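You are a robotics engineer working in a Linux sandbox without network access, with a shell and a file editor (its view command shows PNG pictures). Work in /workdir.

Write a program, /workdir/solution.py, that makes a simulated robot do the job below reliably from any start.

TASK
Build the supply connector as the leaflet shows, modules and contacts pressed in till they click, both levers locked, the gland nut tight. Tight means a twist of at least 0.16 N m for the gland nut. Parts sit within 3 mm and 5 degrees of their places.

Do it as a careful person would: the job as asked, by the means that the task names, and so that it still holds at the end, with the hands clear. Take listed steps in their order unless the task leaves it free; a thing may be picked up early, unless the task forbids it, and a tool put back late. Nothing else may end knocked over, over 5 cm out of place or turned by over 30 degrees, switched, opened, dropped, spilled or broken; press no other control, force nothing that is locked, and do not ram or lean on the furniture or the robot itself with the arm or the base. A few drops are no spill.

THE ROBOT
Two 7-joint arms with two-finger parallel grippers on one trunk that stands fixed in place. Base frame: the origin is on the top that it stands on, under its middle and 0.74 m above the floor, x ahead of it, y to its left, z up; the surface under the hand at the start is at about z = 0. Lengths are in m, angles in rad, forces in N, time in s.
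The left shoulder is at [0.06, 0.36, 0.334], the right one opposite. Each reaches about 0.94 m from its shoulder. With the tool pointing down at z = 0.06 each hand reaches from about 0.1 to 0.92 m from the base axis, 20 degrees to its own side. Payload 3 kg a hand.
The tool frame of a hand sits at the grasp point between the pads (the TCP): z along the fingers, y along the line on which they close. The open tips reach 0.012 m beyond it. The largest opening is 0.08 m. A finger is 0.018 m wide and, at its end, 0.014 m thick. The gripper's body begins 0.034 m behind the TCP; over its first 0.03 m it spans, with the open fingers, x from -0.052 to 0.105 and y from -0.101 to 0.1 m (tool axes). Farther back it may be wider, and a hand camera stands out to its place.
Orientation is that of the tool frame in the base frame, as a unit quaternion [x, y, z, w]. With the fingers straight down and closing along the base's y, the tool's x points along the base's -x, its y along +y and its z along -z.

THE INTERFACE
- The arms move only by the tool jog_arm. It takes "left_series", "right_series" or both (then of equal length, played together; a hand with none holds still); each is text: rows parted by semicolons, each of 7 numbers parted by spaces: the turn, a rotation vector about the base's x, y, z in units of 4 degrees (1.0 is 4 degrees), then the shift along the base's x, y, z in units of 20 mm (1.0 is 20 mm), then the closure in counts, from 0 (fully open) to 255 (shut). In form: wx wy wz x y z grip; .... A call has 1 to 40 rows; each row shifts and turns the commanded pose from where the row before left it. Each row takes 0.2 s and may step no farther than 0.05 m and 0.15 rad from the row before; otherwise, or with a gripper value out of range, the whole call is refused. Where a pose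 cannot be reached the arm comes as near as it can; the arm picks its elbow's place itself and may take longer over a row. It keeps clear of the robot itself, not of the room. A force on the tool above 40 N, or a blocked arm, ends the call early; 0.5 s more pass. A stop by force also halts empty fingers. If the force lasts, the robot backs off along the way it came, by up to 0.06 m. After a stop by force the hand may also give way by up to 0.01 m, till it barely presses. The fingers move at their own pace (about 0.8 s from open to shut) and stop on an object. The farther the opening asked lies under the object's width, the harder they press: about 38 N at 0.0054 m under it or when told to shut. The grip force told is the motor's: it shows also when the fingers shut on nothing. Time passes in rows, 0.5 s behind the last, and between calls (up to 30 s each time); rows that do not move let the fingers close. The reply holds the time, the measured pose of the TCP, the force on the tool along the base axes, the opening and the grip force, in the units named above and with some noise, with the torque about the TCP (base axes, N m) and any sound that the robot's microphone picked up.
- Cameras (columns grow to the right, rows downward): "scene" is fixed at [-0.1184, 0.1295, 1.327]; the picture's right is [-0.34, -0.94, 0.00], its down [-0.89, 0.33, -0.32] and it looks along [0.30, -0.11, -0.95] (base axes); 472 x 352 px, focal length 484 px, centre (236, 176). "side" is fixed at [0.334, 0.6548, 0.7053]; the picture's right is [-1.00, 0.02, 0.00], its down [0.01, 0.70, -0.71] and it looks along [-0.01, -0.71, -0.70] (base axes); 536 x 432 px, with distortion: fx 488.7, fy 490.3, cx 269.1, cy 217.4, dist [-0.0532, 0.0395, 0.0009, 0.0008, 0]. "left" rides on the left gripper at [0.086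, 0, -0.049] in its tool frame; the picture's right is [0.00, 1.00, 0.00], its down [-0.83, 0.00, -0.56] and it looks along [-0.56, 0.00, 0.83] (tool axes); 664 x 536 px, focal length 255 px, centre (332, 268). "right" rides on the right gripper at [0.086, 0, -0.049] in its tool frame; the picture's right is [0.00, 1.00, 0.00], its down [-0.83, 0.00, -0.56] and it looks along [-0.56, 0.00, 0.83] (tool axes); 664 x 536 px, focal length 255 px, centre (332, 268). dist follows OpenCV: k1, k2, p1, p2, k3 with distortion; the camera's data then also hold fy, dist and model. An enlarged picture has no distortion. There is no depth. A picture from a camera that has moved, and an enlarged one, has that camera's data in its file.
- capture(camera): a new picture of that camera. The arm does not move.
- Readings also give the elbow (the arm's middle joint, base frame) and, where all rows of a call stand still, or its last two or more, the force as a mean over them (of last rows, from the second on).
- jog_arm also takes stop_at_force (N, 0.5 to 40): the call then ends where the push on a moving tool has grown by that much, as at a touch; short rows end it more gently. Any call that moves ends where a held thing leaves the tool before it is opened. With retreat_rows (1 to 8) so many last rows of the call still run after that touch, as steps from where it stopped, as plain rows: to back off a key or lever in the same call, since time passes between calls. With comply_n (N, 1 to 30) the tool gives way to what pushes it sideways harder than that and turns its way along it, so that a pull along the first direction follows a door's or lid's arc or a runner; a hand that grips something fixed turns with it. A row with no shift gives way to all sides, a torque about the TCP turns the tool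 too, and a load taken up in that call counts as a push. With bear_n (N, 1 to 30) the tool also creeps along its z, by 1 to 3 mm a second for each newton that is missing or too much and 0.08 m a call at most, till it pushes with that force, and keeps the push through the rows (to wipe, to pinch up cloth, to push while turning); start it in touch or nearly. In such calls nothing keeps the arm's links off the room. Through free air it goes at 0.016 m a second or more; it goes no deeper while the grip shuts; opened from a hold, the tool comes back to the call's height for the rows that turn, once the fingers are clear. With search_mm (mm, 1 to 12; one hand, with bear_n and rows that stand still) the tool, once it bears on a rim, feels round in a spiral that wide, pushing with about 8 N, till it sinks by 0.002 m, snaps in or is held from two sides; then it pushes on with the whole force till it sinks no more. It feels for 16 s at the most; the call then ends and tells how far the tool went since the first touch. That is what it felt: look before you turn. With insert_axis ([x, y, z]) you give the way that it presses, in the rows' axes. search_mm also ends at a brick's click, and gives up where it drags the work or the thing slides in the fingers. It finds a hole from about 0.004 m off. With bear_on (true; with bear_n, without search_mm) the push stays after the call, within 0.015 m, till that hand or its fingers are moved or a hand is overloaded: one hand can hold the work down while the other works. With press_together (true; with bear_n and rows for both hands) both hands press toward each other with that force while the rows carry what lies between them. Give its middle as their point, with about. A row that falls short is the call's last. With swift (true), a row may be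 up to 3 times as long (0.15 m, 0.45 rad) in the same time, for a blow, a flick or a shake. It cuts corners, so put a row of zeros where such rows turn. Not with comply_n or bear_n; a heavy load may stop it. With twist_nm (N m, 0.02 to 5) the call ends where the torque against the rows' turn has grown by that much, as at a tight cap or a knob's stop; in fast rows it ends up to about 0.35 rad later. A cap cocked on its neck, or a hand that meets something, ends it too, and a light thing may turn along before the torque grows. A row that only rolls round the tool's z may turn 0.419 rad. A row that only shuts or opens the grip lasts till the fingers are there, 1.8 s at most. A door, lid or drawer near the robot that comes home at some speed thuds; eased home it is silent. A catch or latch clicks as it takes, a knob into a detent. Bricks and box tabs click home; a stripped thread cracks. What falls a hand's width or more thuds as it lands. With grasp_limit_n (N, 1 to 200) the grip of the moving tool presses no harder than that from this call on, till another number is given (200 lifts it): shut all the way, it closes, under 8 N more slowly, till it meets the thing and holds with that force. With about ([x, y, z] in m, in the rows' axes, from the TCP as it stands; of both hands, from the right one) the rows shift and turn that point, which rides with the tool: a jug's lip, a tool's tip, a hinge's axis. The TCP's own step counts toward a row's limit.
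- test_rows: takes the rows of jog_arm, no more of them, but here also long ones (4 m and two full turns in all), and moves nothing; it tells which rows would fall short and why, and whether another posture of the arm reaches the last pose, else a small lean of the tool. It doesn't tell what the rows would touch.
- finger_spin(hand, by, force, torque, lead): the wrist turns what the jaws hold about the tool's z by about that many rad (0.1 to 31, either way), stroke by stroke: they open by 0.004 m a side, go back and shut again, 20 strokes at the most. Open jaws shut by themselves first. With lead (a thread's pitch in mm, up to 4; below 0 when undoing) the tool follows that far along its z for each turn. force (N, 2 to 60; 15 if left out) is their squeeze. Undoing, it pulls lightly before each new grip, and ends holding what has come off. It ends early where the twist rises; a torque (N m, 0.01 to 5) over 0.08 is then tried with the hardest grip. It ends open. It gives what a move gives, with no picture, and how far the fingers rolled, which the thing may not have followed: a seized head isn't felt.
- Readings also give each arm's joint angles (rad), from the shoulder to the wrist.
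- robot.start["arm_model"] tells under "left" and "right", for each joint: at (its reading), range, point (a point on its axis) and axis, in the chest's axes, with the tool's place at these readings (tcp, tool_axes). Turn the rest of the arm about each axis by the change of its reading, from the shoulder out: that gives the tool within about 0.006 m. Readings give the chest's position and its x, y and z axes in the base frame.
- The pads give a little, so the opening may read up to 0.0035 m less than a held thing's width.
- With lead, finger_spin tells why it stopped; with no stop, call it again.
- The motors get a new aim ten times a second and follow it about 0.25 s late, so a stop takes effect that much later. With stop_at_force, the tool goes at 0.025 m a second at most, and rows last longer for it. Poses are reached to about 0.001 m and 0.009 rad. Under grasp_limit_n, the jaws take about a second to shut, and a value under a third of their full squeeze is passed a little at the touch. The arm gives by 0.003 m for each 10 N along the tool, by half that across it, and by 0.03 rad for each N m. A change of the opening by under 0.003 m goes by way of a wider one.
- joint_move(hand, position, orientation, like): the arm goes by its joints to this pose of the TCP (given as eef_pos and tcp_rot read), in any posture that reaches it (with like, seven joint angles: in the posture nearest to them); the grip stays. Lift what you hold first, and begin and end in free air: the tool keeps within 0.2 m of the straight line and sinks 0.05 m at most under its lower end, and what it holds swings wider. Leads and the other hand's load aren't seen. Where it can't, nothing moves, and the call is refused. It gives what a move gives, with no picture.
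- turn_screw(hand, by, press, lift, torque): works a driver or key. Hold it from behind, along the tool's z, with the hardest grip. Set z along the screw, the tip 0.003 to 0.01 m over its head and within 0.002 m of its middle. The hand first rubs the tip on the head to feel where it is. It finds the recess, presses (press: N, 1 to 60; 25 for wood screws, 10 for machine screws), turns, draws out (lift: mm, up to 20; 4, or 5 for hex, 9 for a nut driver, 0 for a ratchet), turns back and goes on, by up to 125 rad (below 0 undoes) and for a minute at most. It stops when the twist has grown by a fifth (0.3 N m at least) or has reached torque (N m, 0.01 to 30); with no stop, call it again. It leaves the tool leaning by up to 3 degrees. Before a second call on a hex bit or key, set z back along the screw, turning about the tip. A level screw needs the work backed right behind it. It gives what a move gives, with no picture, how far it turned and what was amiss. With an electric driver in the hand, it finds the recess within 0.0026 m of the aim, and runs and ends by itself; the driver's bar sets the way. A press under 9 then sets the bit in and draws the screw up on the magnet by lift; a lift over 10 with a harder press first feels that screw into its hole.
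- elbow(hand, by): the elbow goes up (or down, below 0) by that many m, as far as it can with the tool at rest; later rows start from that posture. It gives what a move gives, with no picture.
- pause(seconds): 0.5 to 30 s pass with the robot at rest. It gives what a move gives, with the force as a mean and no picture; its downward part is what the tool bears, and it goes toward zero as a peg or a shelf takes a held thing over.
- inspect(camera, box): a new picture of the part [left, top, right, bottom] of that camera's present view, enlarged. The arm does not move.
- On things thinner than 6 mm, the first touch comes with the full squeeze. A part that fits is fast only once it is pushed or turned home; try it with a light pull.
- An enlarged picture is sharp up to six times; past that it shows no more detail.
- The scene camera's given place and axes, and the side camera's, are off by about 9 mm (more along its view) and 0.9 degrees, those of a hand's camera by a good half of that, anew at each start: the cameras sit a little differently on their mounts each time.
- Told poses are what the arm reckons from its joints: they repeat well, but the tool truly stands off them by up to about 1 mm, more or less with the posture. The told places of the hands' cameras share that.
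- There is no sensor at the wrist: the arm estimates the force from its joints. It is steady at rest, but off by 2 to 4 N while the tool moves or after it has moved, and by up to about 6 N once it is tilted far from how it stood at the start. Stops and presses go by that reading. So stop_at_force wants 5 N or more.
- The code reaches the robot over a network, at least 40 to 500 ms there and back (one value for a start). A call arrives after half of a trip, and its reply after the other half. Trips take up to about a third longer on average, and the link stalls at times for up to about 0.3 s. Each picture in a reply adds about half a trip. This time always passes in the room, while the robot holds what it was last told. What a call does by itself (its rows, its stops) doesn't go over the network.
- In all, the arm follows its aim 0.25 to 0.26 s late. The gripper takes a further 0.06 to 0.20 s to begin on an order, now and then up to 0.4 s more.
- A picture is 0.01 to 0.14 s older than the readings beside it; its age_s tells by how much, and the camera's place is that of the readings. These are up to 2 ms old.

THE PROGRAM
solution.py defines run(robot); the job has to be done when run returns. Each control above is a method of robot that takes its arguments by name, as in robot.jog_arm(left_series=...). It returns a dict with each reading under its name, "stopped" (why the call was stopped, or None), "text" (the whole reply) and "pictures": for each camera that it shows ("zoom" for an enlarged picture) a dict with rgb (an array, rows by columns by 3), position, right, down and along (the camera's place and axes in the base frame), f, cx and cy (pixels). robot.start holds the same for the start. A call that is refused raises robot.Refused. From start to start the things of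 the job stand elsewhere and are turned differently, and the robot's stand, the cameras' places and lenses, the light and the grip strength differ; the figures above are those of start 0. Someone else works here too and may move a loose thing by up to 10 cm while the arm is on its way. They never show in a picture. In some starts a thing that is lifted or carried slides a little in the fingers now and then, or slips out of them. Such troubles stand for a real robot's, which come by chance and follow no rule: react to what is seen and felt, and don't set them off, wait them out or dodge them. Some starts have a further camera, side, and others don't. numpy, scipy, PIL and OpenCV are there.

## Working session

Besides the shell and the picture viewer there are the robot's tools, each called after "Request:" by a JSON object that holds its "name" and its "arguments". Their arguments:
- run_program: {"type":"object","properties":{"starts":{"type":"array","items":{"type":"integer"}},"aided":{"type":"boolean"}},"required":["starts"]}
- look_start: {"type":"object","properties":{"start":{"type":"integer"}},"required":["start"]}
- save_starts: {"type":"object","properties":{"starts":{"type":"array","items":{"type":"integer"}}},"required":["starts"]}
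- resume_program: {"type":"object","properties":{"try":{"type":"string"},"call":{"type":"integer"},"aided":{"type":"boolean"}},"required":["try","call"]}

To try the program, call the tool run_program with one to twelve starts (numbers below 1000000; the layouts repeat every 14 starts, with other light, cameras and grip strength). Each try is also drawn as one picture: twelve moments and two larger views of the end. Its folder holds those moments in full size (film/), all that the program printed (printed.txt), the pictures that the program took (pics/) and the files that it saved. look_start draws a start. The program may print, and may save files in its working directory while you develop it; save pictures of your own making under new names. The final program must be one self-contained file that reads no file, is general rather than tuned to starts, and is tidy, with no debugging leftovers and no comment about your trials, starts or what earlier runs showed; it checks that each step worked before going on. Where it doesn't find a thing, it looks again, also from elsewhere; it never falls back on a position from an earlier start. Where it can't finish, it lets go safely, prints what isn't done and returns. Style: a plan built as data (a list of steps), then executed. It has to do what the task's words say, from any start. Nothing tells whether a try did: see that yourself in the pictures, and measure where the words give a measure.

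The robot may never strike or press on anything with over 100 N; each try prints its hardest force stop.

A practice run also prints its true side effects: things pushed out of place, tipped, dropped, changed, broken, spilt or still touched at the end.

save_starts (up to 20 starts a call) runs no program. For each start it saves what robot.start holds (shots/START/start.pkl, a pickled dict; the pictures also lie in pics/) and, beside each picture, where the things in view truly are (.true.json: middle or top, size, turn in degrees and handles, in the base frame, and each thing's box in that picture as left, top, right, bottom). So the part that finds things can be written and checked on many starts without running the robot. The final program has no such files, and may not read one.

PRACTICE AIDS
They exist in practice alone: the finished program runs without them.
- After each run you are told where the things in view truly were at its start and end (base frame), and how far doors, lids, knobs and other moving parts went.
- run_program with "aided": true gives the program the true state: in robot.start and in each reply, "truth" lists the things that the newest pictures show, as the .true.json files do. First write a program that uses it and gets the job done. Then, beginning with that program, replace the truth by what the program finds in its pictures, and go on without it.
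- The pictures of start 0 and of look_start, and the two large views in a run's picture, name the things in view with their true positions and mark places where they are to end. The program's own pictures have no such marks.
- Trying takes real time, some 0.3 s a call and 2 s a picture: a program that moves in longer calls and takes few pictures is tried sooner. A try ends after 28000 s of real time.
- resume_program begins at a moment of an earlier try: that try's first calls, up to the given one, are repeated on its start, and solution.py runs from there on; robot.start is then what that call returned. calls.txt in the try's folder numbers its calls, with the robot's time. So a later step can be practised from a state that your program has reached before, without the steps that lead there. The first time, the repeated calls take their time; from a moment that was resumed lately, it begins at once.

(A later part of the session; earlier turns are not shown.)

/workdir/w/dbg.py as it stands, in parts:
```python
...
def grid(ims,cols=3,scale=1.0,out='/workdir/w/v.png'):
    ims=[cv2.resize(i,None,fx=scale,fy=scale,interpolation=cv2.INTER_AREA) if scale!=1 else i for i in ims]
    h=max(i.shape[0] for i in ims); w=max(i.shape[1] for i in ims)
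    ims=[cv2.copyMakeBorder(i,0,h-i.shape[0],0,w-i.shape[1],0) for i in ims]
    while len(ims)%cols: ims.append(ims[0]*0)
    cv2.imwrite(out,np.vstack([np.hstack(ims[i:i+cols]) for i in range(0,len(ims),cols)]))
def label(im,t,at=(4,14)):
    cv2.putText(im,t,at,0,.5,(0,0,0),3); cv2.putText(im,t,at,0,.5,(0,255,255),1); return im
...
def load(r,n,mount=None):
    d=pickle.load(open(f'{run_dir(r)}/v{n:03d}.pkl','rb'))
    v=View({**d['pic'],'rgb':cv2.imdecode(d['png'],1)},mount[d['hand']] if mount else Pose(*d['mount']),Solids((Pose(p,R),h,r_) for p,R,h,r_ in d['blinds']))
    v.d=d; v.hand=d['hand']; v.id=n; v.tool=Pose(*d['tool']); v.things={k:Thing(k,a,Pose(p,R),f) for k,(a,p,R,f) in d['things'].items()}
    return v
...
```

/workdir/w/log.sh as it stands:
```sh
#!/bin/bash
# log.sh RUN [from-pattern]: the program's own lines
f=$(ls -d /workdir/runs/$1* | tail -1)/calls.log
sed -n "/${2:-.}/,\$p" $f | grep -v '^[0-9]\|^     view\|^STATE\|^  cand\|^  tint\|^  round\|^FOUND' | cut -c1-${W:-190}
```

```bash
cd /workdir; cat src/c_parts.py | head -150
```

```text
# ------------------------------------------------------------------- parts
# Every part has its origin in the middle of its foot and the housing's axes
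# when it is fitted: x across the housing, y along it towards the red key.

def outline(x, y, z):
    """The four level edges of a rectangle, in mm."""
    (x0, x1), (y0, y1) = (e if np.ndim(e) else (-e, e) for e in (x, y))
    corners = np.array([[x0, y0, z], [x1, y0, z], [x1, y1, z], [x0, y1, z]])
    return np.stack([corners, np.roll(corners, -1, 0)], 1) * MM


def uprights(lower, upper):
    return np.stack([lower[:, 0], upper[:, 0]], 1)


def cuboid(x, y, z):
    lower, upper = outline(x, y, z[0]), outline(x, y, z[1])
    return np.r_[lower, upper, uprights(lower, upper)]


def polygon(radius, z, sides=24, at=(0, 0), phase=0.0):
    angles = phase + np.arange(sides) * 2 * np.pi / sides
    corners = np.c_[at[0] + radius * np.cos(angles), at[1] + radius * np.sin(angles), np.full(sides, z)]
    return np.stack([corners, np.roll(corners, -1, 0)], 1) * MM


def walls(outer, inner, z):
    """Four boxes that enclose an opening; outer and inner are half sizes in mm."""
    boxes = Solids()
    for sign in (-1, 1):
        boxes += block(sorted((sign * inner[0], sign * outer[0])), outer[1], z)
        boxes += block(outer[0], sorted((sign * inner[1], sign * outer[1])), z)
    return boxes


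@dataclass
class Shape:
    solids: Solids
    edges: np.ndarray
    barrels: tuple = ()     # (radius, z0, z1) in mm of round walls, whose outline depends on the view
    symmetry: int = 2       # how many turns about z leave it the same; 0 for round

    def __post_init__(self):
        corners = self.edges.reshape(-1, 3)
        self.middle = (corners.min(0) + corners.max(0)) / 2
        self.radius = np.linalg.norm(corners - self.middle, axis=1).max()
        points = np.concatenate([np.linspace(a, b, int(np.linalg.norm(b - a) / 0.015) + 2) for a, b in self.edges])
        self.skin = points[np.unique(np.round(points / (8 * MM)), axis=0, return_index=True)[1]]

    def narrowed(self, share):
        scale = np.array([share, 1, 1])
        solids = Solids((Pose(pose.p * scale), half * scale, False) for pose, half, _ in self.solids.items)
        return Shape(solids, self.edges * scale)

    def lines(self, eye):
        """The edges and the outlines of the round walls as seen from a point, in the part's own axes."""
        lines = [self.edges]
        for radius, *heights in self.barrels:
            spread = np.arccos(min(1, radius * MM / max(np.hypot(*eye[:2]), MM)))
            for angle in np.arctan2(eye[1], eye[0]) + np.array([-spread, spread]):
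                lines.append(np.array([[[radius * np.cos(angle), radius * np.sin(angle), z] for z in heights]]) * MM)
        return np.concatenate(lines)


MODULES = ("beige module", "blue module", "black module", "green module", "orange module", "white module")
POCKET_PITCH = 20.6 * MM
HOLE_OFFSET = 7.5 * MM


def module_shape(columns=0, rows=0, bore=0.0):
    edges = [cuboid(15, 9, (0.7, 35.4)), outline(14.4, 8.4, 36)]
    for column, row in product(range(columns), range(rows)):
        edges.append(polygon(bore, 36.1, 8, (26.6 * ((column + 0.5) / columns - 0.5), 14.6 * ((row + 0.5) / rows - 0.5))))
    return Shape(block(15, 9, (0, 35.4)) + block(14.4, 8.4, (0, 36)), np.concatenate(edges))


def frame_shape():
    solids = walls((19.3, 64.8), (15.3, 60.8), (0, 16.5)) + block(19.3, 64.8, (0, 3))
    solids += walls((19.3, 64.8), (16.8, 62.3), (0, 18)) + block((-19.3, 0), (64, 72.8), (0, 18))
    edges = [cuboid(19.3, 64.8, (0, 18)), outline(16.7, 62.3, 18), cuboid((-19.3, -0.2), (64.8, 72.8), (0, 18))]
    for y in np.arange(-2, 3) * POCKET_PITCH / MM:
        solids += block(19.3, (y - 1, y + 1), (0, 16.4))
        edges.append(outline(15.3, (y - 1, y + 1), 16.2)[::2])
    return Shape(solids, np.concatenate(edges), symmetry=1)


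def housing_shape():
    solids = block(58.8, 133.8, (0, 10)) + block(60, 135, (0, 8)) + block(29, 82.6, (0, 34))
    solids += block(27, 80.6, (0, 36)) + block(22, 75, (36, 40)) + walls((23, 76.6), (20, 73.6), (36, 47.6))
    solids += block((1, 20), (65.6, 73.6), (36, 47.6)) + block(20, (-73.6, -65.6), (36, 47.6))
    edges = [outline(58.8, 133.8, 10), outline(60, 135, 0.5), outline(29, 82.6, 10), outline(29, 82.6, 34),
             outline(27, 80.6, 36), outline(23, 76.6, 47.4), outline(20, (-65.6, 73.6), 47.4),
             outline((1, 20), (65.6, 73.6), 47.5)]
    edges += [outline((-51.2, -42.4), (y - 8.7, y + 8.7), 10.1) for y in (np.arange(6) - 2.5) * 20.6]
    edges += [polygon(4.3, 10.7, 8, (x, y)) for x in (-48, 48) for y in (-120.3, 120.3)]
    return Shape(solids, np.concatenate(edges), symmetry=1)


def nut_shape():
    lower, upper = polygon(19.63, 0, 6, phase=30 * DEG), polygon(19.63, 14, 6, phase=30 * DEG)
    solids = post(16.4, (0, 22)) + post(14.5, (0, 25)) + post(11, (0, 26))
    for sixth in range(3):
        solids += block(17, 9.8, (0, 14)).placed(Pose(R=rot(Z, sixth * 60 * DEG)))
    edges = np.r_[lower, upper, uprights(lower, upper), polygon(15.2, 24.5), polygon(6, 26, 16)]
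    return Shape(solids, edges, ((16.6, 14, 21),), 6)


def hood_shape():
    solids = block(27.7, 81.2, (0, 62.6)) + block(25.2, 78.7, (0, 66)) + post(13.9, (66, 80))
    solids += block(35, (57, 63), (13, 19)) + block(35, (-63, -57), (13, 19))
    edges = np.r_[cuboid(27.7, 81.2, (0, 62.8)), outline(24.7, 78.2, 66), polygon(13.9, 80), polygon(11, 80)]
    return Shape(solids, edges, ((13.9, 67, 79),))


def rack_shape():
    solids, edges = block(20, 45, (0, 5)), [cuboid(20, 45, (0, 4.5))]
    for y in (-22, 22):
        solids += (walls((9, 9), (5.4, 5.4), (0, 17)) + block(9, 9, (0, 6))).placed(Pose(Y * y * MM))
        edges += [outline(9, (y - 9, y + 9), 17), outline(5.4, (y - 5.4, y + 5.4), 17)]
    return Shape(solids, np.concatenate(edges))


def leaflet_shape():
    sheet = Pose(R=rot(Y, 26.8 * DEG))
    lines = [[[0, -210, z], [0, 210, z]] for z in (0, 99, 188, 297)]
    lines += [[[0, y, 0], [0, y, 275]] for y in (-210, -100, 0, 100, 210)]
    solids = block((0, 6), 210, (0, 297)).placed(sheet) + block((125, 195), 210, (0, 250))
    return Shape(solids, sheet(np.array(lines) * MM), symmetry=1)


LEVERS = {"left lever": 0.0, "right lever": np.pi}
LEVER_TRAVEL = 48 * DEG
LEVER_WIDTH = 67 * MM
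ROLLER = Pose([0, 58 * MM, 3 * MM], rot(Y, 90 * DEG))


def lever_shape():
    """A locking lever, in the axes of the roller that is its handle."""
    arms = Solids()
    for x in ((29, 33.5), (-33.5, -29)):
        arms += block(x, (-6, 60), 7) + block(x, (0, 38), 4.5).placed(Pose([0, 52 * MM, 4 * MM], rot(X, 134 * DEG)))
    return Shape(post(5.8, (-30, 30)) + arms.placed(ROLLER.inv()), np.r_[polygon(5.8, -29, 8), polygon(5.8, 29, 8)],
                 ((5.8, -28, 28),), 1)


def lever_pose(name, angle):
    """A lever in the housing's axes, raised from its open position by an angle."""
    return Pose(R=rot(Z, LEVERS[name])) * Pose([0, 60 * MM, 23 * MM], rot(X, angle)) * ROLLER
```

```bash
cd /workdir; W=170 w/log.sh 040_start62 | sed -n '90,400p' | grep -v '^right_\|^chest\|^left_' | head -150
```

```text
held blue module moved [-0. -0. -0.] [ 0.1 -0.   0.1] 0.63 154
host frame [ 253.99 -180.04   41.11] yaw -0.14 tilt 0.00 moved [-0.3 -0.1  1.1] 0.67 212
in [ 0.4  0.4 13. ] [ 3.6 -1.6  2.7] lift 2.3
search [ 0.1  2.6 13.2] [ 1.4 -1.8  4.5] 06, 0.23, 0.47]
Trouble with the blue module in the frame: the blue module does not go in
held blue module moved [-0.3  0.   0. ] [ 0.2 -0.7 -0.1] 0.70 153
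===== the blue module in the frame 1 step 7 cpu 72
pick blue module ('left', '[ 0.   0.  30.5] yaw 90.00 tilt 180.00', 46, np.float64(1.1), Nudge(skew=0.0, offset=0.0, leeway=0.0))
loose blue module [415.62 -55.94  -3.08] yaw -3.38 tilt 0.00 moved [-4.4  4.  -3.1] 0.26 144
Trouble with the blue module in the frame: the blue module is not where it was
===== the blue module in the frame 2 step 7 cpu 72
    examined 3 level [412.04 -89.57  10.28] yaw -3.53 tilt 90.00 0.34 askew [416.07 -89.33   8.7 ] yaw -3.29 tilt 90.21 0.36 355
    examined 3 level [417.7  -34.75   7.48] yaw 176.47 tilt 90.00 0.34 askew [415.98 -31.53   9.87] yaw 176.56 tilt 90.15 0.36 332
    examined 3 level [ 420.14 -119.74   -2.49] yaw -3.33 tilt 0.00 0.20 askew [ 420.28 -114.62   -6.36] yaw -3.03 tilt 5.23 0.28 341
    examined 3 level [420.76  -3.12  -4.76] yaw -3.17 tilt 0.00 0.23 askew [427.64   2.4   -4.86] yaw -7.70 tilt 22.79 0.25 347
    examined 3 level [403.49  -4.8   14.84] yaw -4.02 tilt 90.00 0.20 askew [404.11  -2.33  13.29] yaw 85.88 tilt 89.98 0.25 290
    examined 3 level [ 434.7  -117.29   14.96] yaw 176.63 tilt 90.00 0.25 askew [ 434.42 -116.16   10.57] yaw 96.98 tilt 87.10 0.30 279
    examined 3 level [401.42  -2.52  10.68] yaw 86.29 tilt 90.00 0.27 askew [401.43  -3.03  11.86] yaw 87.13 tilt 91.27 0.33 277
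    examined 3 level [412.04 -89.57  10.28] yaw -3.53 tilt 90.00 0.34 askew [416.07 -89.33   8.7 ] yaw -3.29 tilt 90.21 0.36 355
    examined 3 level [417.7  -34.75   7.48] yaw 176.47 tilt 90.00 0.34 askew [415.98 -31.53   9.87] yaw 176.56 tilt 90.15 0.36 332
    examined 3 level [ 420.14 -119.74   -2.49] yaw -3.33 tilt 0.00 0.20 askew [ 420.28 -114.62   -6.36] yaw -3.03 tilt 5.23 0.28 341
    examined 3 level [420.76  -3.12  -4.76] yaw -3.17 tilt 0.00 0.23 askew [427.64   2.4   -4.86] yaw -7.70 tilt 22.79 0.25 347
    examined 3 level [403.49  -4.8   14.84] yaw -4.02 tilt 90.00 0.20 askew [404.11  -2.33  13.29] yaw 85.88 tilt 89.98 0.25 290
    examined 3 level [419.48 -75.61  -3.42] yaw -3.19 tilt 0.00 0.23 askew [419.04 -73.65  -4.9 ] yaw -3.17 tilt 2.65 0.28 321
    examined 3 level [ 410.6  -105.52    9.84] yaw 176.47 tilt 90.00 0.24 askew [ 410.12 -103.94   10.98] yaw 176.57 tilt 89.77 0.28 299
    examined 3 level [ 434.7  -117.29   14.96] yaw 176.63 tilt 90.00 0.25 askew [ 434.42 -116.16   10.57] yaw 96.98 tilt 87.10 0.30 279
    examined 3 level [401.01 -74.63  16.83] yaw -3.30 tilt 90.00 0.23 askew [397.76 -72.23  15.02] yaw 76.84 tilt 88.54 0.30 253
    examined 3 level [255.77 -90.68  69.6 ] yaw 94.76 tilt 90.00 0.12 askew [258.29 -87.07  57.75] yaw 90.58 tilt 70.30 0.18 315
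    examined 3 level [ 431.81 -111.61    9.26] yaw -93.60 tilt 90.00 0.42 askew [ 431.37 -111.57   10.64] yaw -93.17 tilt 90.00 0.44 337
    examined 3 level [ 362.75 -278.38   15.31] yaw 0.75 tilt 90.00 0.17 askew [ 360.39 -276.43   17.55] yaw -1.07 tilt 91.50 0.20 303
    examined 3 level [ 358.39 -296.29    1.3 ] yaw -89.97 tilt 0.00 0.16 askew [ 357.58 -296.06    1.84] yaw -90.10 tilt 17.65 0.26 298
    examined 3 level [432.78 -92.89   9.13] yaw -93.38 tilt 90.00 0.29 askew [431.86 -91.41  10.38] yaw -93.48 tilt 90.10 0.31 323
    examined 3 level [ 357.48 -242.84    6.35] yaw -89.85 tilt 0.00 0.19 askew [ 358.56 -241.26    7.33] yaw -89.93 tilt 2.13 0.24 341
    examined 3 level [ 358.97 -275.96   22.31] yaw -89.76 tilt 90.00 0.17 askew [ 363.8  -274.18   21.14] yaw 179.35 tilt 90.12 0.28 270
    examined 3 level [ 162.33 -531.62   10.03] yaw -7.72 tilt 0.00 0.24 askew [ 160.73 -529.4    10.51] yaw -7.86 tilt 3.46 0.29 374
    examined 2 level [ 156.87 -418.88    7.81] yaw 82.44 tilt 90.00 0.29 askew [ 156.64 -418.57    4.04] yaw 81.88 tilt 88.75 0.39 117
    examined 3 level [ 362.75 -278.38   15.31] yaw 0.75 tilt 90.00 0.17 askew [ 360.39 -276.43   17.55] yaw -1.07 tilt 91.50 0.20 303
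    examined 3 level [ 262.99 -275.5    18.12] yaw -90.75 tilt 90.00 0.25 askew [ 263.67 -281.81   14.03] yaw -90.28 tilt 89.73 0.36 111
    examined 3 level [ 358.39 -296.29    1.3 ] yaw -89.97 tilt 0.00 0.16 askew [ 357.58 -296.06    1.84] yaw -90.10 tilt 17.65 0.26 298
    examined 3 level [ 156.27 -559.35   -1.39] yaw -7.50 tilt 0.00 0.24 askew [ 157.86 -553.09   -2.6 ] yaw -7.53 tilt 10.25 0.24 351
    examined 2 level [ 151.83 -411.8    14.88] yaw -7.91 tilt 90.00 0.20 askew [ 156.93 -416.47   19.04] yaw 123.63 tilt 101.25 0.27 183
    examined 3 level [ 358.97 -275.96   22.31] yaw -89.76 tilt 90.00 0.17 askew [ 363.8  -274.18   21.14] yaw 179.35 tilt 90.12 0.28 270
    examined 3 level [415.19 -31.53   9.54] yaw 176.29 tilt 90.00 0.33 askew [415.18 -31.54   9.68] yaw 176.28 tilt 90.23 0.34 324
    examined 3 level [419.42  -1.41  -2.4 ] yaw -3.48 tilt 0.00 0.19 askew [418.35   3.62  -3.04] yaw -3.75 tilt 22.12 0.27 364
    examined 3 level [437.46  -4.76   9.71] yaw -94.04 tilt 90.00 0.26 askew [437.54  -4.71   9.84] yaw -93.82 tilt 90.81 0.31 328
    examined 3 level [419.93 -90.27   9.94] yaw -3.54 tilt 90.00 0.34 askew [419.9  -88.52   8.85] yaw -3.24 tilt 89.33 0.33 304
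    examined 3 level [403.86  -2.87  12.9 ] yaw -3.59 tilt 90.00 0.23 askew [403.56   0.5   10.64] yaw 81.72 tilt 89.81 0.27 282
    examined 3 level [414.6  -53.65   9.34] yaw 176.73 tilt 90.00 0.31 askew [416.35 -52.6   13.69] yaw 176.67 tilt 89.02 0.34 326
    examined 3 level [415.19 -31.53   9.54] yaw 176.29 tilt 90.00 0.33 askew [415.18 -31.54   9.68] yaw 176.28 tilt 90.23 0.34 324
    examined 3 level [419.42  -1.41  -2.4 ] yaw -3.48 tilt 0.00 0.19 askew [418.35   3.62  -3.04] yaw -3.75 tilt 22.12 0.27 364
    examined 3 level [437.46  -4.76   9.71] yaw -94.04 tilt 90.00 0.26 askew [437.54  -4.71   9.84] yaw -93.82 tilt 90.81 0.31 328
    examined 3 level [419.93 -90.27   9.94] yaw -3.54 tilt 90.00 0.34 askew [419.9  -88.52   8.85] yaw -3.24 tilt 89.33 0.33 304
    examined 3 level [403.86  -2.87  12.9 ] yaw -3.59 tilt 90.00 0.23 askew [403.56   0.5   10.64] yaw 81.72 tilt 89.81 0.27 282
    examined 3 level [414.6  -53.65   9.34] yaw 176.73 tilt 90.00 0.31 askew [416.35 -52.6   13.69] yaw 176.67 tilt 89.02 0.34 326
    examined 3 level [415.71 -87.68   1.2 ] yaw -3.24 tilt 0.00 0.20 askew [415.53 -84.61   5.98] yaw -4.04 tilt 1.87 0.28 354
    examined 3 level [402.24 -46.44  14.61] yaw -3.57 tilt 90.00 0.25 askew [402.16 -46.44  14.84] yaw 138.65 tilt 90.45 0.29 287
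    examined 3 level [400.52 -64.3   13.71] yaw -3.44 tilt 90.00 0.22 askew [403.27 -62.85  10.55] yaw 81.78 tilt 89.83 0.23 282
    examined 3 level [437.46 -56.33  13.37] yaw 176.41 tilt 90.00 0.23 askew [440.67 -53.99  12.49] yaw 35.43 tilt 99.69 0.22 299
    examined 3 level [411.53 -90.     9.81] yaw -3.33 tilt 90.00 0.34 askew [411.55 -89.96  10.13] yaw -3.34 tilt 90.64 0.36 315
    examined 3 level [ 411.03 -119.37    4.25] yaw -3.11 tilt 0.00 0.18 askew [ 414.79 -120.88    4.37] yaw -3.36 tilt 2.07 0.22 357
    examined 3 level [402.    -2.38   9.4 ] yaw 86.57 tilt 90.00 0.31 askew [402.44  -2.57   9.15] yaw 87.36 tilt 88.24 0.32 308
    examined 3 level [ 385.93 -296.25   10.86] yaw -90.09 tilt 90.00 0.25 askew [ 385.42 -291.61    6.11] yaw -90.11 tilt 84.08 0.30 285
    examined 3 level [ 430.68 -116.93   15.17] yaw 176.48 tilt 90.00 0.25 askew [ 432.04 -115.09   10.83] yaw 87.44 tilt 89.78 0.29 289
    examined 3 level [417.05  -2.95   2.09] yaw -4.11 tilt 0.00 0.19 askew [420.33  -0.63  -2.13] yaw -0.16 tilt 11.40 0.21 357
    examined 3 level [411.53 -90.     9.81] yaw -3.33 tilt 90.00 0.34 askew [411.55 -89.96  10.13] yaw -3.34 tilt 90.64 0.36 315
    examined 3 level [ 145.08 -541.54    7.16] yaw 82.35 tilt 90.00 0.34 askew [ 139.12 -541.45    2.16] yaw 83.69 tilt 87.82 0.44 150
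    examined 2 level [ 161.56 -419.61    7.74] yaw 82.31 tilt 90.00 0.30 askew [ 160.86 -415.15   11.65] yaw 74.50 tilt 97.60 0.35 159
    examined 3 level [259.9  -83.12  17.02] yaw -89.38 tilt 90.00 0.32 askew [257.85 -85.76  20.97] yaw -89.44 tilt 88.53 0.42 196
    examined 2 level [ 181.08 -416.93   -2.75] yaw -7.78 tilt 0.00 0.19 askew [ 176.34 -417.25   -4.8 ] yaw -13.67 tilt 8.44 0.26 192
    examined 3 level [ 140.68 -548.72   11.89] yaw -7.35 tilt 90.00 0.25 askew [ 139.24 -547.25    6.08] yaw -114.47 tilt 91.20 0.31 185
    examined 3 level [ 411.03 -119.37    4.25] yaw -3.11 tilt 0.00 0.18 askew [ 414.79 -120.88    4.37] yaw -3.36 tilt 2.07 0.22 357
    examined 3 level [ 177.   -501.73   16.47] yaw -98.71 tilt 90.00 0.26 askew [ 179.85 -501.43   17.72] yaw 169.83 tilt 90.39 0.37 262
    examined 3 level [ 430.68 -116.93   15.17] yaw 176.48 tilt 90.00 0.25 askew [ 432.04 -115.09   10.83] yaw 87.44 tilt 89.78 0.29 289
    examined 3 level [ 237.16 -102.15   23.14] yaw 89.98 tilt 90.00 0.27 askew [ 234.72 -101.02   18.3 ] yaw 86.41 tilt 88.48 0.38 146
Trouble with the blue module in the frame: the blue module is nowhere to be seen
===== the blue module in the frame 3 step 7 cpu 216
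    examined 3 level [420.29 -88.11   6.95] yaw -3.56 tilt 90.00 0.35 askew [420.32 -87.53   7.37] yaw -3.57 tilt 89.80 0.37 300
    examined 3 level [418.56 -36.64   8.61] yaw 176.52 tilt 90.00 0.34 askew [415.05 -32.23  10.24] yaw 176.41 tilt 90.46 0.38 324
    examined 3 level [418.79  -3.28  -4.49] yaw -3.00 tilt 0.00 0.22 askew [420.91   6.22  -6.5 ] yaw -3.41 tilt 25.08 0.30 329
    examined 3 level [418.12 -74.14  -1.03] yaw -3.67 tilt 0.00 0.27 askew [416.59 -72.42  -4.83] yaw -3.18 tilt 4.25 0.29 349
    examined 3 level [402.89  -5.41  14.75] yaw -3.16 tilt 90.00 0.18 askew [400.81  -6.2   11.  ] yaw -92.45 tilt 89.78 0.24 255
    examined 3 level [401.3   -2.56   9.5 ] yaw 86.31 tilt 90.00 0.31 askew [401.26  -2.24   9.89] yaw 86.20 tilt 90.44 0.33 296
    examined 3 level [397.05 -74.15  17.1 ] yaw -3.38 tilt 90.00 0.28 askew [397.11 -72.03  15.6 ] yaw 85.89 tilt 89.88 0.33 255
    examined 3 level [420.29 -88.11   6.95] yaw -3.56 tilt 90.00 0.35 askew [420.32 -87.53   7.37] yaw -3.57 tilt 89.80 0.37 300
    examined 3 level [418.56 -36.64   8.61] yaw 176.52 tilt 90.00 0.34 askew [415.05 -32.23  10.24] yaw 176.41 tilt 90.46 0.38 324
    examined 3 level [418.79  -3.28  -4.49] yaw -3.00 tilt 0.00 0.22 askew [420.91   6.22  -6.5 ] yaw -3.41 tilt 25.08 0.30 329
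    examined 3 level [424.3  -16.47   9.96] yaw -3.56 tilt 90.00 0.26 askew [424.38 -16.4    9.87] yaw -3.60 tilt 90.27 0.28 321
    examined 3 level [ 433.48 -115.94   13.83] yaw 176.37 tilt 90.00 0.28 askew [ 433.66 -113.11    9.78] yaw 87.45 tilt 89.82 0.30 292
    examined 3 level [402.89  -5.41  14.75] yaw -3.16 tilt 90.00 0.18 askew [400.81  -6.2   11.  ] yaw -92.45 tilt 89.78 0.24 255
    examined 3 level [401.3   -2.56   9.5 ] yaw 86.31 tilt 90.00 0.31 askew [401.26  -2.24   9.89] yaw 86.20 tilt 90.44 0.33 296
    examined 3 level [275.8  -92.7   31.55] yaw -90.53 tilt 0.00 0.18 askew [269.31 -93.87  34.01] yaw -95.19 tilt 14.38 0.20 337
    examined 3 level [294.   -92.57  57.04] yaw -89.83 tilt 0.00 0.18 askew [292.55 -90.65  54.09] yaw -89.38 tilt 4.32 0.22 371
    examined 3 level [ 431.91 -111.83    9.84] yaw -93.51 tilt 90.00 0.43 askew [ 431.12 -111.55    9.96] yaw -93.54 tilt 90.47 0.42 338
    examined 3 level [ 364.05 -273.44   13.1 ] yaw -0.03 tilt 90.00 0.19 askew [ 365.92 -271.28    8.87] yaw -0.09 tilt 89.52 0.24 258
    examined 3 level [435.03 -91.61   7.45] yaw -93.11 tilt 90.00 0.28 askew [434.79 -91.63   7.14] yaw -93.26 tilt 88.94 0.34 322
    examined 3 level [ 357.41 -235.29    4.13] yaw -90.04 tilt 0.00 0.18 askew [ 358.58 -234.82    5.1 ] yaw -90.15 tilt 10.94 0.25 332
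    examined 3 level [ 359.85 -293.96    3.54] yaw -89.79 tilt 0.00 0.14 askew [ 357.75 -292.32    3.2 ] yaw -89.97 tilt 17.64 0.23 326
    examined 3 level [ 258.91 -275.25   17.63] yaw -89.66 tilt 90.00 0.39 askew [ 258.52 -275.36   21.18] yaw -90.30 tilt 89.00 0.34 97
    examined 2 level [ 180.31 -416.07    6.06] yaw -97.78 tilt 90.00 0.44 askew [ 181.09 -417.2     8.28] yaw -100.44 tilt 92.53 0.42 113
    examined 2 level [ 156.27 -418.76    7.66] yaw 82.31 tilt 90.00 0.32 askew [ 156.44 -419.7    13.84] yaw 82.87 tilt 91.22 0.39 172
EXC 843 joint_move it found no way there; nothing moved
EXC from [-1.255, 0.88, -2.761, 2.548, 2.635, 2.033, -0.969] to [-2.21, -1.314, -0.117, 2.187, 1.23, 1.371, -1.204]  feet links ['221@29', '357@29', '407@11', '347@11'] h
EXC 844 joint_move it found no way there; nothing moved
EXC from [-1.717, -0.251, -1.447, 2.367, 1.915, 1.672, -1.096] to [-2.21, -1.314, -0.117, 2.187, 1.23, 1.371, -1.204]  feet links ['221@29', '357@29', '433@0', '375@0'] h
EXC 845 joint_move it found no way there; nothing moved
EXC from [-2.133, -0.679, -0.702, 2.279, 1.66, 1.658, -1.145] to [-2.21, -1.314, -0.117, 2.187, 1.23, 1.371, -1.204]  feet links ['221@29', '357@29', '478@29', '496@0'] h
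    examined 3 level [ 161.37 -565.2    17.77] yaw 172.20 tilt 90.00 0.24 askew [ 162.39 -567.62   10.48] yaw 169.21 tilt 77.48 0.25 258
    examined 3 level [ 161.23 -531.06   10.97] yaw -7.82 tilt 0.00 0.24 askew [ 161.4  -529.19   10.91] yaw -7.79 tilt 2.87 0.30 342
    examined 3 level [ 154.35 -549.56    0.7 ] yaw -7.63 tilt 0.00 0.17 askew [ 153.68 -542.29   -1.86] yaw -7.64 tilt 15.71 0.22 293
    examined 3 level [ 359.85 -293.96    3.54] yaw -89.79 tilt 0.00 0.14 askew [ 357.75 -292.32    3.2 ] yaw -89.97 tilt 17.64 0.23 326
    examined 2 level [ 157.6  -417.29   10.78] yaw -7.95 tilt 90.00 0.37 askew [ 156.95 -415.63    9.33] yaw -7.86 tilt 89.38 0.38 146
    examined 3 level [418.98 -35.88   8.41] yaw 176.36 tilt 90.00 0.30 askew [416.02 -32.02  12.23] yaw 176.19 tilt 93.78 0.32 296
    examined 3 level [419.14 -87.6    7.51] yaw -3.37 tilt 90.00 0.36 askew [420.9  -90.13  10.38] yaw -3.71 tilt 90.24 0.36 300
    examined 3 level [ 411.46 -117.41   -3.19] yaw -3.46 tilt 0.00 0.17 askew [ 415.5  -127.25   -7.65] yaw -3.43 tilt 23.47 0.27 325
    examined 3 level [424.02 -15.99   7.69] yaw -3.56 tilt 90.00 0.27 askew [424.18 -15.49   8.26] yaw -3.65 tilt 90.09 0.29 323
    examined 3 level [ 431.83 -112.88   12.58] yaw 176.61 tilt 90.00 0.25 askew [ 432.96 -113.13    6.58] yaw 83.41 tilt 90.43 0.39 268
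    examined 3 level [402.91 -13.65  14.54] yaw -3.58 tilt 90.00 0.20 askew [401.79 -19.34  16.08] yaw -92.33 tilt 89.78 0.31 257
    examined 3 level [418.98 -35.88   8.41] yaw 176.36 tilt 90.00 0.30 askew [416.02 -32.02  12.23] yaw 176.19 tilt 93.78 0.32 296
    examined 3 level [419.14 -87.6    7.51] yaw -3.37 tilt 90.00 0.36 askew [420.9  -90.13  10.38] yaw -3.71 tilt 90.24 0.36 300
    examined 3 level [ 411.46 -117.41   -3.19] yaw -3.46 tilt 0.00 0.17 askew [ 415.5  -127.25   -7.65] yaw -3.43 tilt 23.47 0.27 325
    examined 3 level [424.02 -15.99   7.69] yaw -3.56 tilt 90.00 0.27 askew [424.18 -15.49   8.26] yaw -3.65 tilt 90.09 0.29 323
    examined 3 level [ 416.54 -103.77   11.28] yaw 176.36 tilt 90.00 0.25 askew [ 416.63 -103.87   11.36] yaw 176.46 tilt 90.28 0.27 320
    examined 3 level [ 431.83 -112.88   12.58] yaw 176.61 tilt 90.00 0.25 askew [ 432.96 -113.13    6.58] yaw 83.41 tilt 90.43 0.39 268
    examined 3 level [402.91 -13.65  14.54] yaw -3.58 tilt 90.00 0.20 askew [401.79 -19.34  16.08] yaw -92.33 tilt 89.78 0.31 257
    examined 3 level [419.06 -55.7    0.28] yaw -2.14 tilt 0.00 0.15 askew [419.38 -54.16   4.81] yaw -3.42 tilt 1.47 0.33 359
    examined 3 level [426.67  -7.95   1.51] yaw -3.40 tilt 0.00 0.22 askew [426.43 -14.15  -2.03] yaw -3.42 tilt 1.55 0.26 342
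    examined 3 level [416.58 -89.7   10.16] yaw -3.52 tilt 90.00 0.35 askew [420.   -90.45  10.  ] yaw -3.45 tilt 90.64 0.42 344
    examined 3 level [419.8  -89.42   8.45] yaw -3.36 tilt 90.00 0.39 askew [420.08 -89.9   10.22] yaw -3.33 tilt 90.12 0.40 357
    examined 3 level [401.58 -10.22   9.48] yaw 86.35 tilt 90.00 0.33 askew [404.83 -10.41   8.96] yaw 86.35 tilt 88.10 0.32 308
    examined 3 level [ 382.64 -296.74   12.11] yaw -89.72 tilt 90.00 0.27 askew [ 379.4  -293.89   13.19] yaw -89.79 tilt 84.38 0.28 306
    examined 3 level [418.84  -4.05  -3.71] yaw -3.68 tilt 0.00 0.25 askew [422.1  -12.44   2.81] yaw -3.40 tilt 19.07 0.27 370
    examined 3 level [416.58 -89.7   10.16] yaw -3.52 tilt 90.00 0.35 askew [420.   -90.45  10.  ] yaw -3.45 tilt 90.64 0.42 344
    examined 2 level [ 154.78 -418.1     6.49] yaw 82.19 tilt 90.00 0.34 askew [ 157.07 -418.6     4.7 ] yaw 82.15 tilt 89.99 0.41 136
    examined 3 level [ 138.12 -547.92   13.14] yaw -7.72 tilt 90.00 0.26 askew [ 138.7  -544.61    7.95] yaw -65.24 tilt 89.73 0.35 183
    examined 3 level [419.8  -89.42   8.45] yaw -3.36 tilt 90.00 0.39 askew [420.08 -89.9   10.22] yaw -3.33 tilt 90.12 0.40 357
    examined 3 level [ 168.47 -554.09   11.54] yaw 171.59 tilt 90.00 0.27 askew [ 167.27 -552.61    8.67] yaw 163.55 tilt 85.56 0.35 218
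    examined 2 level [ 181.6  -417.48   -1.42] yaw -7.27 tilt 0.00 0.19 askew [ 180.7  -415.52    1.93] yaw -5.54 tilt 16.06 0.28 221
    examined 3 level [ 233.27 -100.12   25.31] yaw 89.61 tilt 90.00 0.24 askew [ 233.95 -102.32   19.58] yaw 88.69 tilt 81.56 0.33 155
    examined 3 level [ 382.64 -296.74   12.11] yaw -89.72 tilt 90.00 0.27 askew [ 379.4  -293.89   13.19] yaw -89.79 tilt 84.38 0.28 306
Trouble with the blue module in the frame: the blue module is nowhere to be seen
===== the blue module in the frame 4 step 7 cpu 362
    examined 3 level [411.76 -89.83   9.72] yaw -3.36 tilt 90.00 0.38 askew [411.75 -89.83   9.85] yaw -3.35 tilt 90.27 0.39 323
    examined 3 level [423.45  -3.01  -2.42] yaw -3.59 tilt 0.00 0.25 askew [423.57  -6.02  -2.34] yaw -3.33 tilt 5.56 0.28 350
    examined 3 level [418.74 -36.61   8.7 ] yaw 176.33 tilt 90.00 0.35 askew [415.4  -31.69  10.  ] yaw 176.49 tilt 90.62 0.38 324
    examined 3 level [415.09 -99.88   6.86] yaw 176.37 tilt 90.00 0.26 askew [415.87 -98.36   5.2 ] yaw 176.29 tilt 90.51 0.28 309
    examined 3 level [ 414.51 -108.61    9.05] yaw 176.74 tilt 90.00 0.24 askew [ 410.59 -106.2    10.76] yaw 176.21 tilt 90.83 0.29 309
    examined 3 level [405.76  -1.63  16.78] yaw -3.51 tilt 90.00 0.25 askew [405.99  -3.17  17.4 ] yaw -78.37 tilt 88.54 0.32 298
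    examined 3 level [ 398.59 -104.18   12.01] yaw -3.94 tilt 90.00 0.22 askew [ 398.68 -106.18   11.76] yaw -83.82 tilt 89.37 0.33 298
    examined 3 level [398.72 -74.63  15.15] yaw -3.21 tilt 90.00 0.21 askew [399.04 -77.95  17.34] yaw -51.85 tilt 79.22 0.21 254
    examined 3 level [411.76 -89.83   9.72] yaw -3.36 tilt 90.00 0.38 askew [411.75 -89.83   9.85] yaw -3.35 tilt 90.27 0.39 323
```

View /workdir/runs/040_start62/film.png

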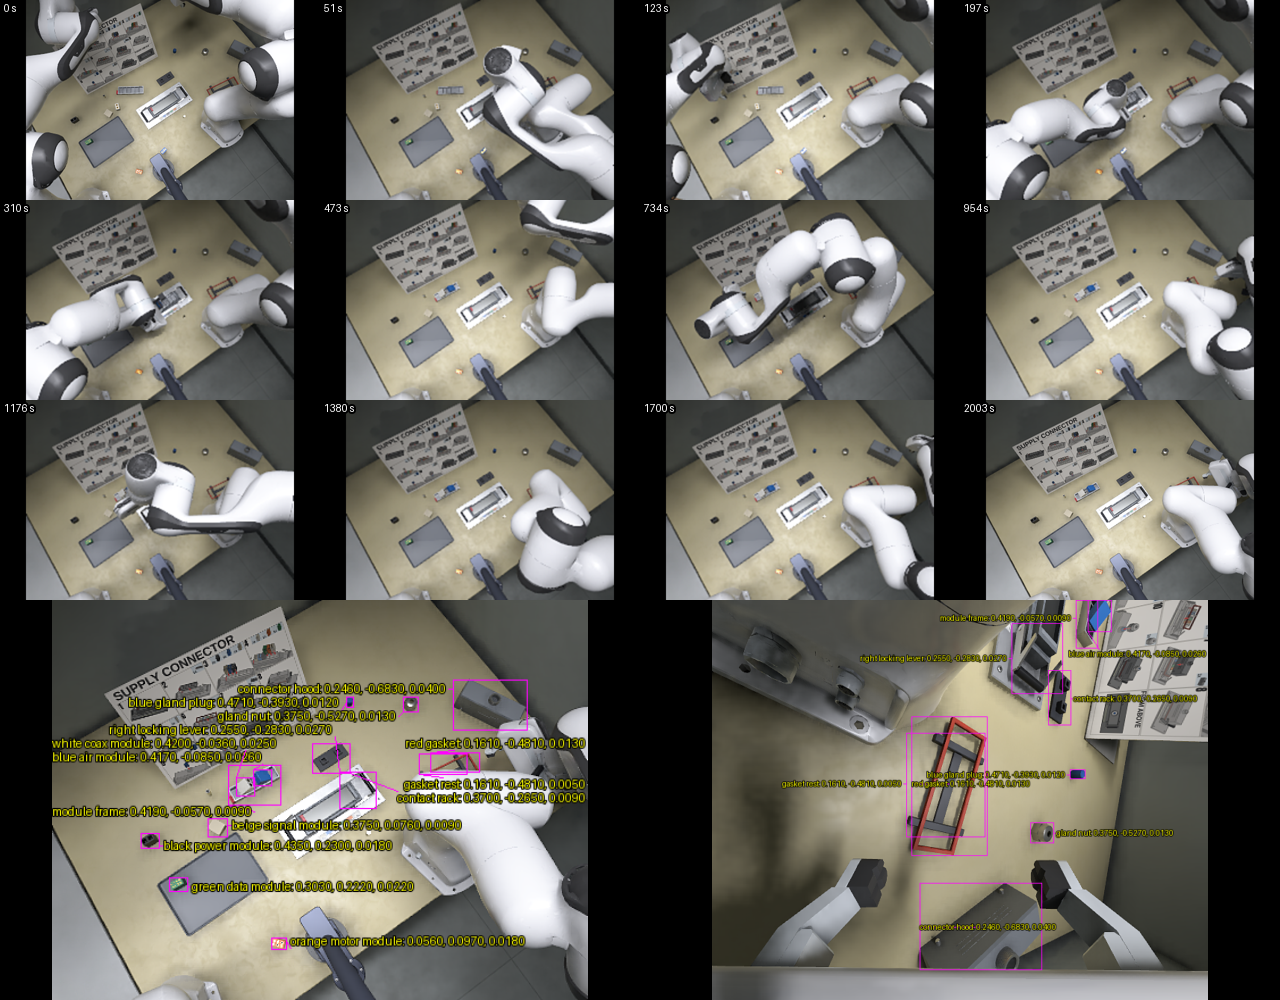

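```bash
cd /workdir; grep -n "view\|=====\|^in \|^search\|heard\|Trouble\|left the tool" runs/040_start62/calls.log | sed -n '1,400p' | awk 'NR>60' | cut -c1-160 | head -90; grep -n "tint\|FOUND" runs/040_start62/calls.log | head -24 | cut -c1-200
```

```text
226:     view 55
230:     view 56
233:     view 57
237:in [ 0.1 -0.7 -0. ] [0.2 1.4 6. ] lift 0.0
243:     view 58
247:===== the beige module in the frame 0 step 6 cpu 66
252:     view 59
260:     view 60
264:     view 61
267:     view 62
271:     view 63
274:     view 64
279:in [ 0.2 -0.4 11.9] [0.8 0.7 1.9] lift 0.0
282:search [-0.4  2.3  0.2] [0.2 0.6 4.7] .98, 0.31, 1.05]
299:     view 65
308:     view 66
318:     view 67
321:Trouble with the beige module in the frame: the beige module does not go home
324:===== the beige module in the frame 1 step 6 cpu 69
328:     view 68
340:     view 69
343:Trouble with the beige module in the frame: the beige module does not go home
346:===== the beige module in the frame 2 step 6 cpu 69
350:     view 70
360:     view 71
364:===== the blue module in the frame 0 step 7 cpu 70
372:     view 72
380:     view 73
386:     view 74
389:     view 75
393:     view 76
396:     view 77
400:     view 78
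403:     view 79
408:in [ 0.5 -0.2 13.3] [1.1 1.1 3. ] lift 2.3
411:search [-0.6  0.6 13.2] [3.1 0.  3.8] 65, -0.58, 1.22]
421:     view 80
424:     view 81
428:     view 82
431:     view 83
436:in [ 0.4  0.4 13. ] [ 3.6 -1.6  2.7] lift 2.3
439:search [ 0.1  2.6 13.2] [ 1.4 -1.8  4.5] 06, 0.23, 0.47]
448:Trouble with the blue module in the frame: the blue module does not go in
452:     view 84
460:===== the blue module in the frame 1 step 7 cpu 72
466:     view 85
468:Trouble with the blue module in the frame: the blue module is not where it was
471:===== the blue module in the frame 2 step 7 cpu 72
477:     view 86
480:     view 87
483:     view 88
487:     view 89
492:     view 90
499:     view 91
503:     view 92
508:     view 93
511:     view 94
515:     view 95
521:     view 96
524:     view 97
527:     view 98
532:     view 99
535:     view 100
539:     view 101
564:     view 102
567:     view 103
570:     view 104
576:     view 105
579:     view 106
583:     view 107
593:     view 108
596:     view 109
602:     view 110
606:     view 111
608:     view 112
610:     view 113
612:     view 114
614:     view 115
618:     view 116
620:     view 117
622:     view 118
624:     view 119
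626:     view 120
629:     view 121
631:     view 122
633:     view 123
635:     view 124
638:     view 125
640:     view 126
642:     view 127
145:FOUND tray [262.04 152.15   0.  ] yaw 0.89 tilt 0.00 1.07 False
147:FOUND hood [ 245.32 -683.83    0.  ] yaw -63.52 tilt 0.00 1.23 False
150:FOUND frame [413.7  -80.35   0.  ] yaw -32.37 tilt 0.00 1.11 False
152:FOUND gasket [ 160.24 -481.11   10.  ] yaw -7.66 tilt 0.00 1.19 False
154:FOUND rest [ 159.76 -481.83    0.  ] yaw -7.68 tilt 0.00 0.97 False
156:FOUND rack [ 369.2  -265.11    0.  ] yaw -0.03 tilt 0.00 1.17 False
177:  tint [ 0.33 -0.46 -0.39] [ 0.25  0.89  0.47  0.59 -0.29  0.37]
178:  tint [-0.49  0.6  -0.58] [ 0.39 -0.27  0.27  0.4   1.07  0.33]
179:  tint [-0.02  0.11  0.09] [-0.33  0.27  0.16  0.31  0.41 -0.31]
180:  tint [-0.01  0.07  0.53] [-0.11  0.46  0.47  0.46  0.51 -0.13]
181:  tint [-0.03  0.2  -1.08] [ 0.15  0.3  -0.24  0.4   0.57  0.19]
182:  tint [-0.48 -0.15 -0.53] [ 0.23  0.37  0.3  -0.22  0.63  0.28]
184:FOUND orange module [55.37 97.35  0.  ] yaw 41.77 tilt 0.00 1.26 False
186:FOUND blue module [ 69.7  -49.21   0.  ] yaw -78.01 tilt 0.00 1.14 False
188:FOUND beige module [373.77  20.44   0.  ] yaw -18.59 tilt 0.00 1.14 False
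190:FOUND white module [357.85  68.17   9.44] yaw -64.72 tilt 90.00 0.57 False
192:FOUND black module [434.69 229.29  -0.  ] yaw -89.81 tilt 0.00 1.10 False
194:FOUND green module [302.9  222.16   4.  ] yaw -93.81 tilt 0.00 1.06 False
196:FOUND nut [ 373.92 -527.46    0.  ] yaw -24.21 tilt 0.00 1.23 False
198:FOUND plug [ 469.99 -393.68    0.  ] yaw 0.64 tilt 0.00 1.14 False
201:FOUND first contact [458.31  47.07   0.  ] yaw 0.73 tilt 0.00 0.95 False
202:FOUND second contact [ 148.73 -225.89    0.  ] yaw 2.11 tilt 0.00 0.90 False
2258:  tint [ 0.03  0.2  -0.71] [0.37 0.08 0.59 0.67 0.22]
2260:FOUND black module [ 153.01 -419.91   11.66] yaw 82.44 tilt 90.51 0.51 True
```

```bash
cd /workdir/w; cat > t50.py <<'E'
import sys
from dbg import *
r=sys.argv[1]; ims=[]
for n in sys.argv[2:]:
    v=load(r,int(n)); g=(255*(v.rgb[...,::-1]/255.)**0.7).astype(np.uint8); ims.append(label(g,n))
grid(ims,4,0.5 if len(ims)>4 else 0.6)
E
python t50.py 040_start62 62 65 71 77 79 83 84 85; sed -n 405,470p ../runs/040_start62/calls.log | cut -c1-220 | grep -v '^right_\|^chest\|^left_'
```

```text
193 t=295.4 jog_arm left {'left_series': 4} p [ 254.7 -142.6   92.3] F [1.2, -0.2, 3.2] open 29.3 g 26.9  
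194 t=297.3 jog_arm left {'left_series': 11, 'stop_at_force': 10} p [ 254.8 -142.8   86.1] F [1.0, 0.9, 3.6] open 29.3 g 26.5  stopped in row 6 (left hand): the force on the tool changed by as much as was asked; the comm
195 t=298.7 pause right {'seconds': 0.8} p [ 535.  -359.9  846.4] F [1.8, -0.9, 1.7] open 80.2 g 0.1  
in [ 0.5 -0.2 13.3] [1.1 1.1 3. ] lift 2.3
196 t=305.2 jog_arm left {'left_series': 4, 'bear_n': 12, 'search_mm': 4, 'insert_axis': [0.0, 0.0, -1.0]} p [ 253.7 -142.1   86.2] F [2.6, 0.6, 3.5] open 29.3 g 26.5  the left tool went since the first touch: [-0.0012, 
197 t=306.6 pause right {'seconds': 0.8} p [ 535.  -359.9  846.4] F [2.5, -0.9, 1.5] open 80.2 g 0.0  
search [-0.6  0.6 13.2] [3.1 0.  3.8] 65, -0.58, 1.22]
198 t=307.8 jog_arm left {'left_series': 3} p [ 253.3 -141.8  101.7] F [1.9, 0.7, 1.8] open 29.3 g 27.0  
199 t=307.8 inspect left {'box': [252, 320, 437, 470]} p [ 253.3 -141.8  101.7] F [1.9, 0.7, 1.8] open 29.3 g 27.0  
     view 80
held blue module moved [ 0.1  0.  -0. ] [-0.1  0.  -0.1] 0.62 154
200 t=307.8 inspect left {'box': [164, 185, 517, 470]} p [ 252.8 -142.8  101.7] F [1.9, 0.7, 1.8] open 29.3 g 27.0  
     view 81
host frame [ 254.05 -179.86   41.1 ] yaw -0.15 tilt 0.00 moved [-0.2  0.1  1.1] 0.70 211
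201 t=309.6 jog_arm left {'left_series': 4} p [ 253.4 -141.5  100.5] F [1.5, 0.6, 2.8] open 29.3 g 26.9  
202 t=309.6 inspect left {'box': [252, 320, 437, 470]} p [ 253.4 -141.5  100.5] F [1.5, 0.6, 2.8] open 29.3 g 26.9  
     view 82
held blue module moved [-0. -0. -0.] [ 0.1 -0.   0.1] 0.63 154
203 t=309.6 inspect left {'box': [161, 182, 517, 469]} p [ 252.8 -142.3  100.4] F [1.5, 0.6, 2.8] open 29.3 g 26.9  
     view 83
host frame [ 253.99 -180.04   41.11] yaw -0.14 tilt 0.00 moved [-0.3 -0.1  1.1] 0.67 212
204 t=311.4 jog_arm left {'left_series': 4} p [ 253.5 -141.3   92. ] F [0.8, 0.2, 2.3] open 29.3 g 27.1  
205 t=313.3 jog_arm left {'left_series': 11, 'stop_at_force': 10} p [ 254.  -141.5   86.3] F [3.0, -0.6, 3.9] open 29.3 g 27.3  stopped in row 7 (left hand): the force on the tool changed by as much as was asked; the com
206 t=314.7 pause right {'seconds': 0.8} p [ 535.1 -360.   846.4] F [2.6, 0.3, 1.6] open 80.2 g 0.0  
in [ 0.4  0.4 13. ] [ 3.6 -1.6  2.7] lift 2.3
207 t=325.2 jog_arm left {'left_series': 4, 'bear_n': 12, 'search_mm': 4, 'insert_axis': [0.0, 0.0, -1.0]} p [ 253.7 -139.    86.6] F [2.6, -1.5, 4.7] open 29.6 g 27.7  the left tool went since the first touch: [-0.0003,
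208 t=326.6 pause right {'seconds': 0.8} p [ 535.1 -359.9  846.4] F [1.9, 0.1, 0.6] open 80.2 g 0.1  
search [ 0.1  2.6 13.2] [ 1.4 -1.8  4.5] 06, 0.23, 0.47]
209 t=327.8 jog_arm left {'left_series': 3} p [ 253.8 -138.3  102.5] F [2.0, 1.0, 0.7] open 29.6 g 27.5  
Trouble with the blue module in the frame: the blue module does not go in
210 t=329.4 jog_arm left {'left_series': 5} p [ 253.7 -138.3  152.9] F [0.5, -0.2, -0.6] open 29.6 g 27.0  
211 t=331.2 joint_move left {} p [419.8 -51.8  85.3] F [1.1, 0.2, 3.2] open 29.6 g 27.0 q [0.511, 0.424, 0.297, 2.278, 1.838, 0.44, 0.585] drift 0.01 
212 t=331.2 inspect left {'box': [252, 320, 437, 470]} p [419.8 -51.8  85.3] F [1.1, 0.2, 3.2] open 29.6 g 27.0  
     view 84
held blue module moved [-0.3  0.   0. ] [ 0.2 -0.7 -0.1] 0.70 153
213 t=332.7 jog_arm left {'left_series': 3} p [419.2 -53.3  50.6] F [1.4, -0.4, 6.2] open 29.6 g 26.7  
214 t=333.8 jog_arm left {'left_series': 9, 'stop_at_force': 6} p [419.6 -52.5  47.3] F [1.7, 0.3, 3.7] open 29.3 g 27.1  stopped in row 3 (left hand): the force on the tool changed by as much as was asked; the commanded
215 t=335.2 pause right {'seconds': 0.8} p [ 535.1 -360.   846.4] F [2.4, -0.1, 2.3] open 80.2 g 0.0  
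216 t=336.7 jog_arm left {'left_series': 1, 'grasp_limit_n': 200} p [419.6 -52.7  47.2] F [1.7, 0.2, 2.8] open 34.6 g 0.0  
217 t=338.3 jog_arm left {'left_series': 5} p [420.  -52.2 102. ] F [1.0, -0.4, 3.1] open 34.6 g 0.0  
STATE 7_1 call 217
===== the blue module in the frame 1 step 7 cpu 72
pick blue module ('left', '[ 0.   0.  30.5] yaw 90.00 tilt 180.00', 46, np.float64(1.1), Nudge(skew=0.0, offset=0.0, leeway=0.0))
218 t=339.6 jog_arm left {'left_series': 1, 'grasp_limit_n': 200} p [420.  -52.3 101.9] F [0.7, -0.6, 3.1] open 46.4 g 0.0  
219 t=341.8 joint_move left {} p [410.  -63.5  95.2] F [3.3, -0.6, 2.7] open 46.4 g 0.0 q [0.489, 0.419, 0.335, 2.246, 0.724, 0.496, 0.086] drift 0.01 
220 t=344.0 joint_move left {} p [419.8 -59.7  85.5] F [0.2, -0.6, 2.6] open 46.4 g 0.2 q [0.489, 0.457, 0.354, 2.196, -0.305, 0.536, -0.496] drift 0.00 
221 t=344.0 inspect left {'box': [273, 232, 409, 342]} p [419.8 -59.7  85.5] F [0.2, -0.6, 2.6] open 46.4 g 0.2  
     view 85
loose blue module [415.62 -55.94  -3.08] yaw -3.38 tilt 0.00 moved [-4.4  4.  -3.1] 0.26 144
Trouble with the blue module in the frame: the blue module is not where it was
222 t=345.8 jog_arm left {'left_series': 5} p [420.2 -59.9 135.2] F [0.2, -0.7, 1.7] open 46.4 g 0.0  
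STATE 7_2 call 222
```

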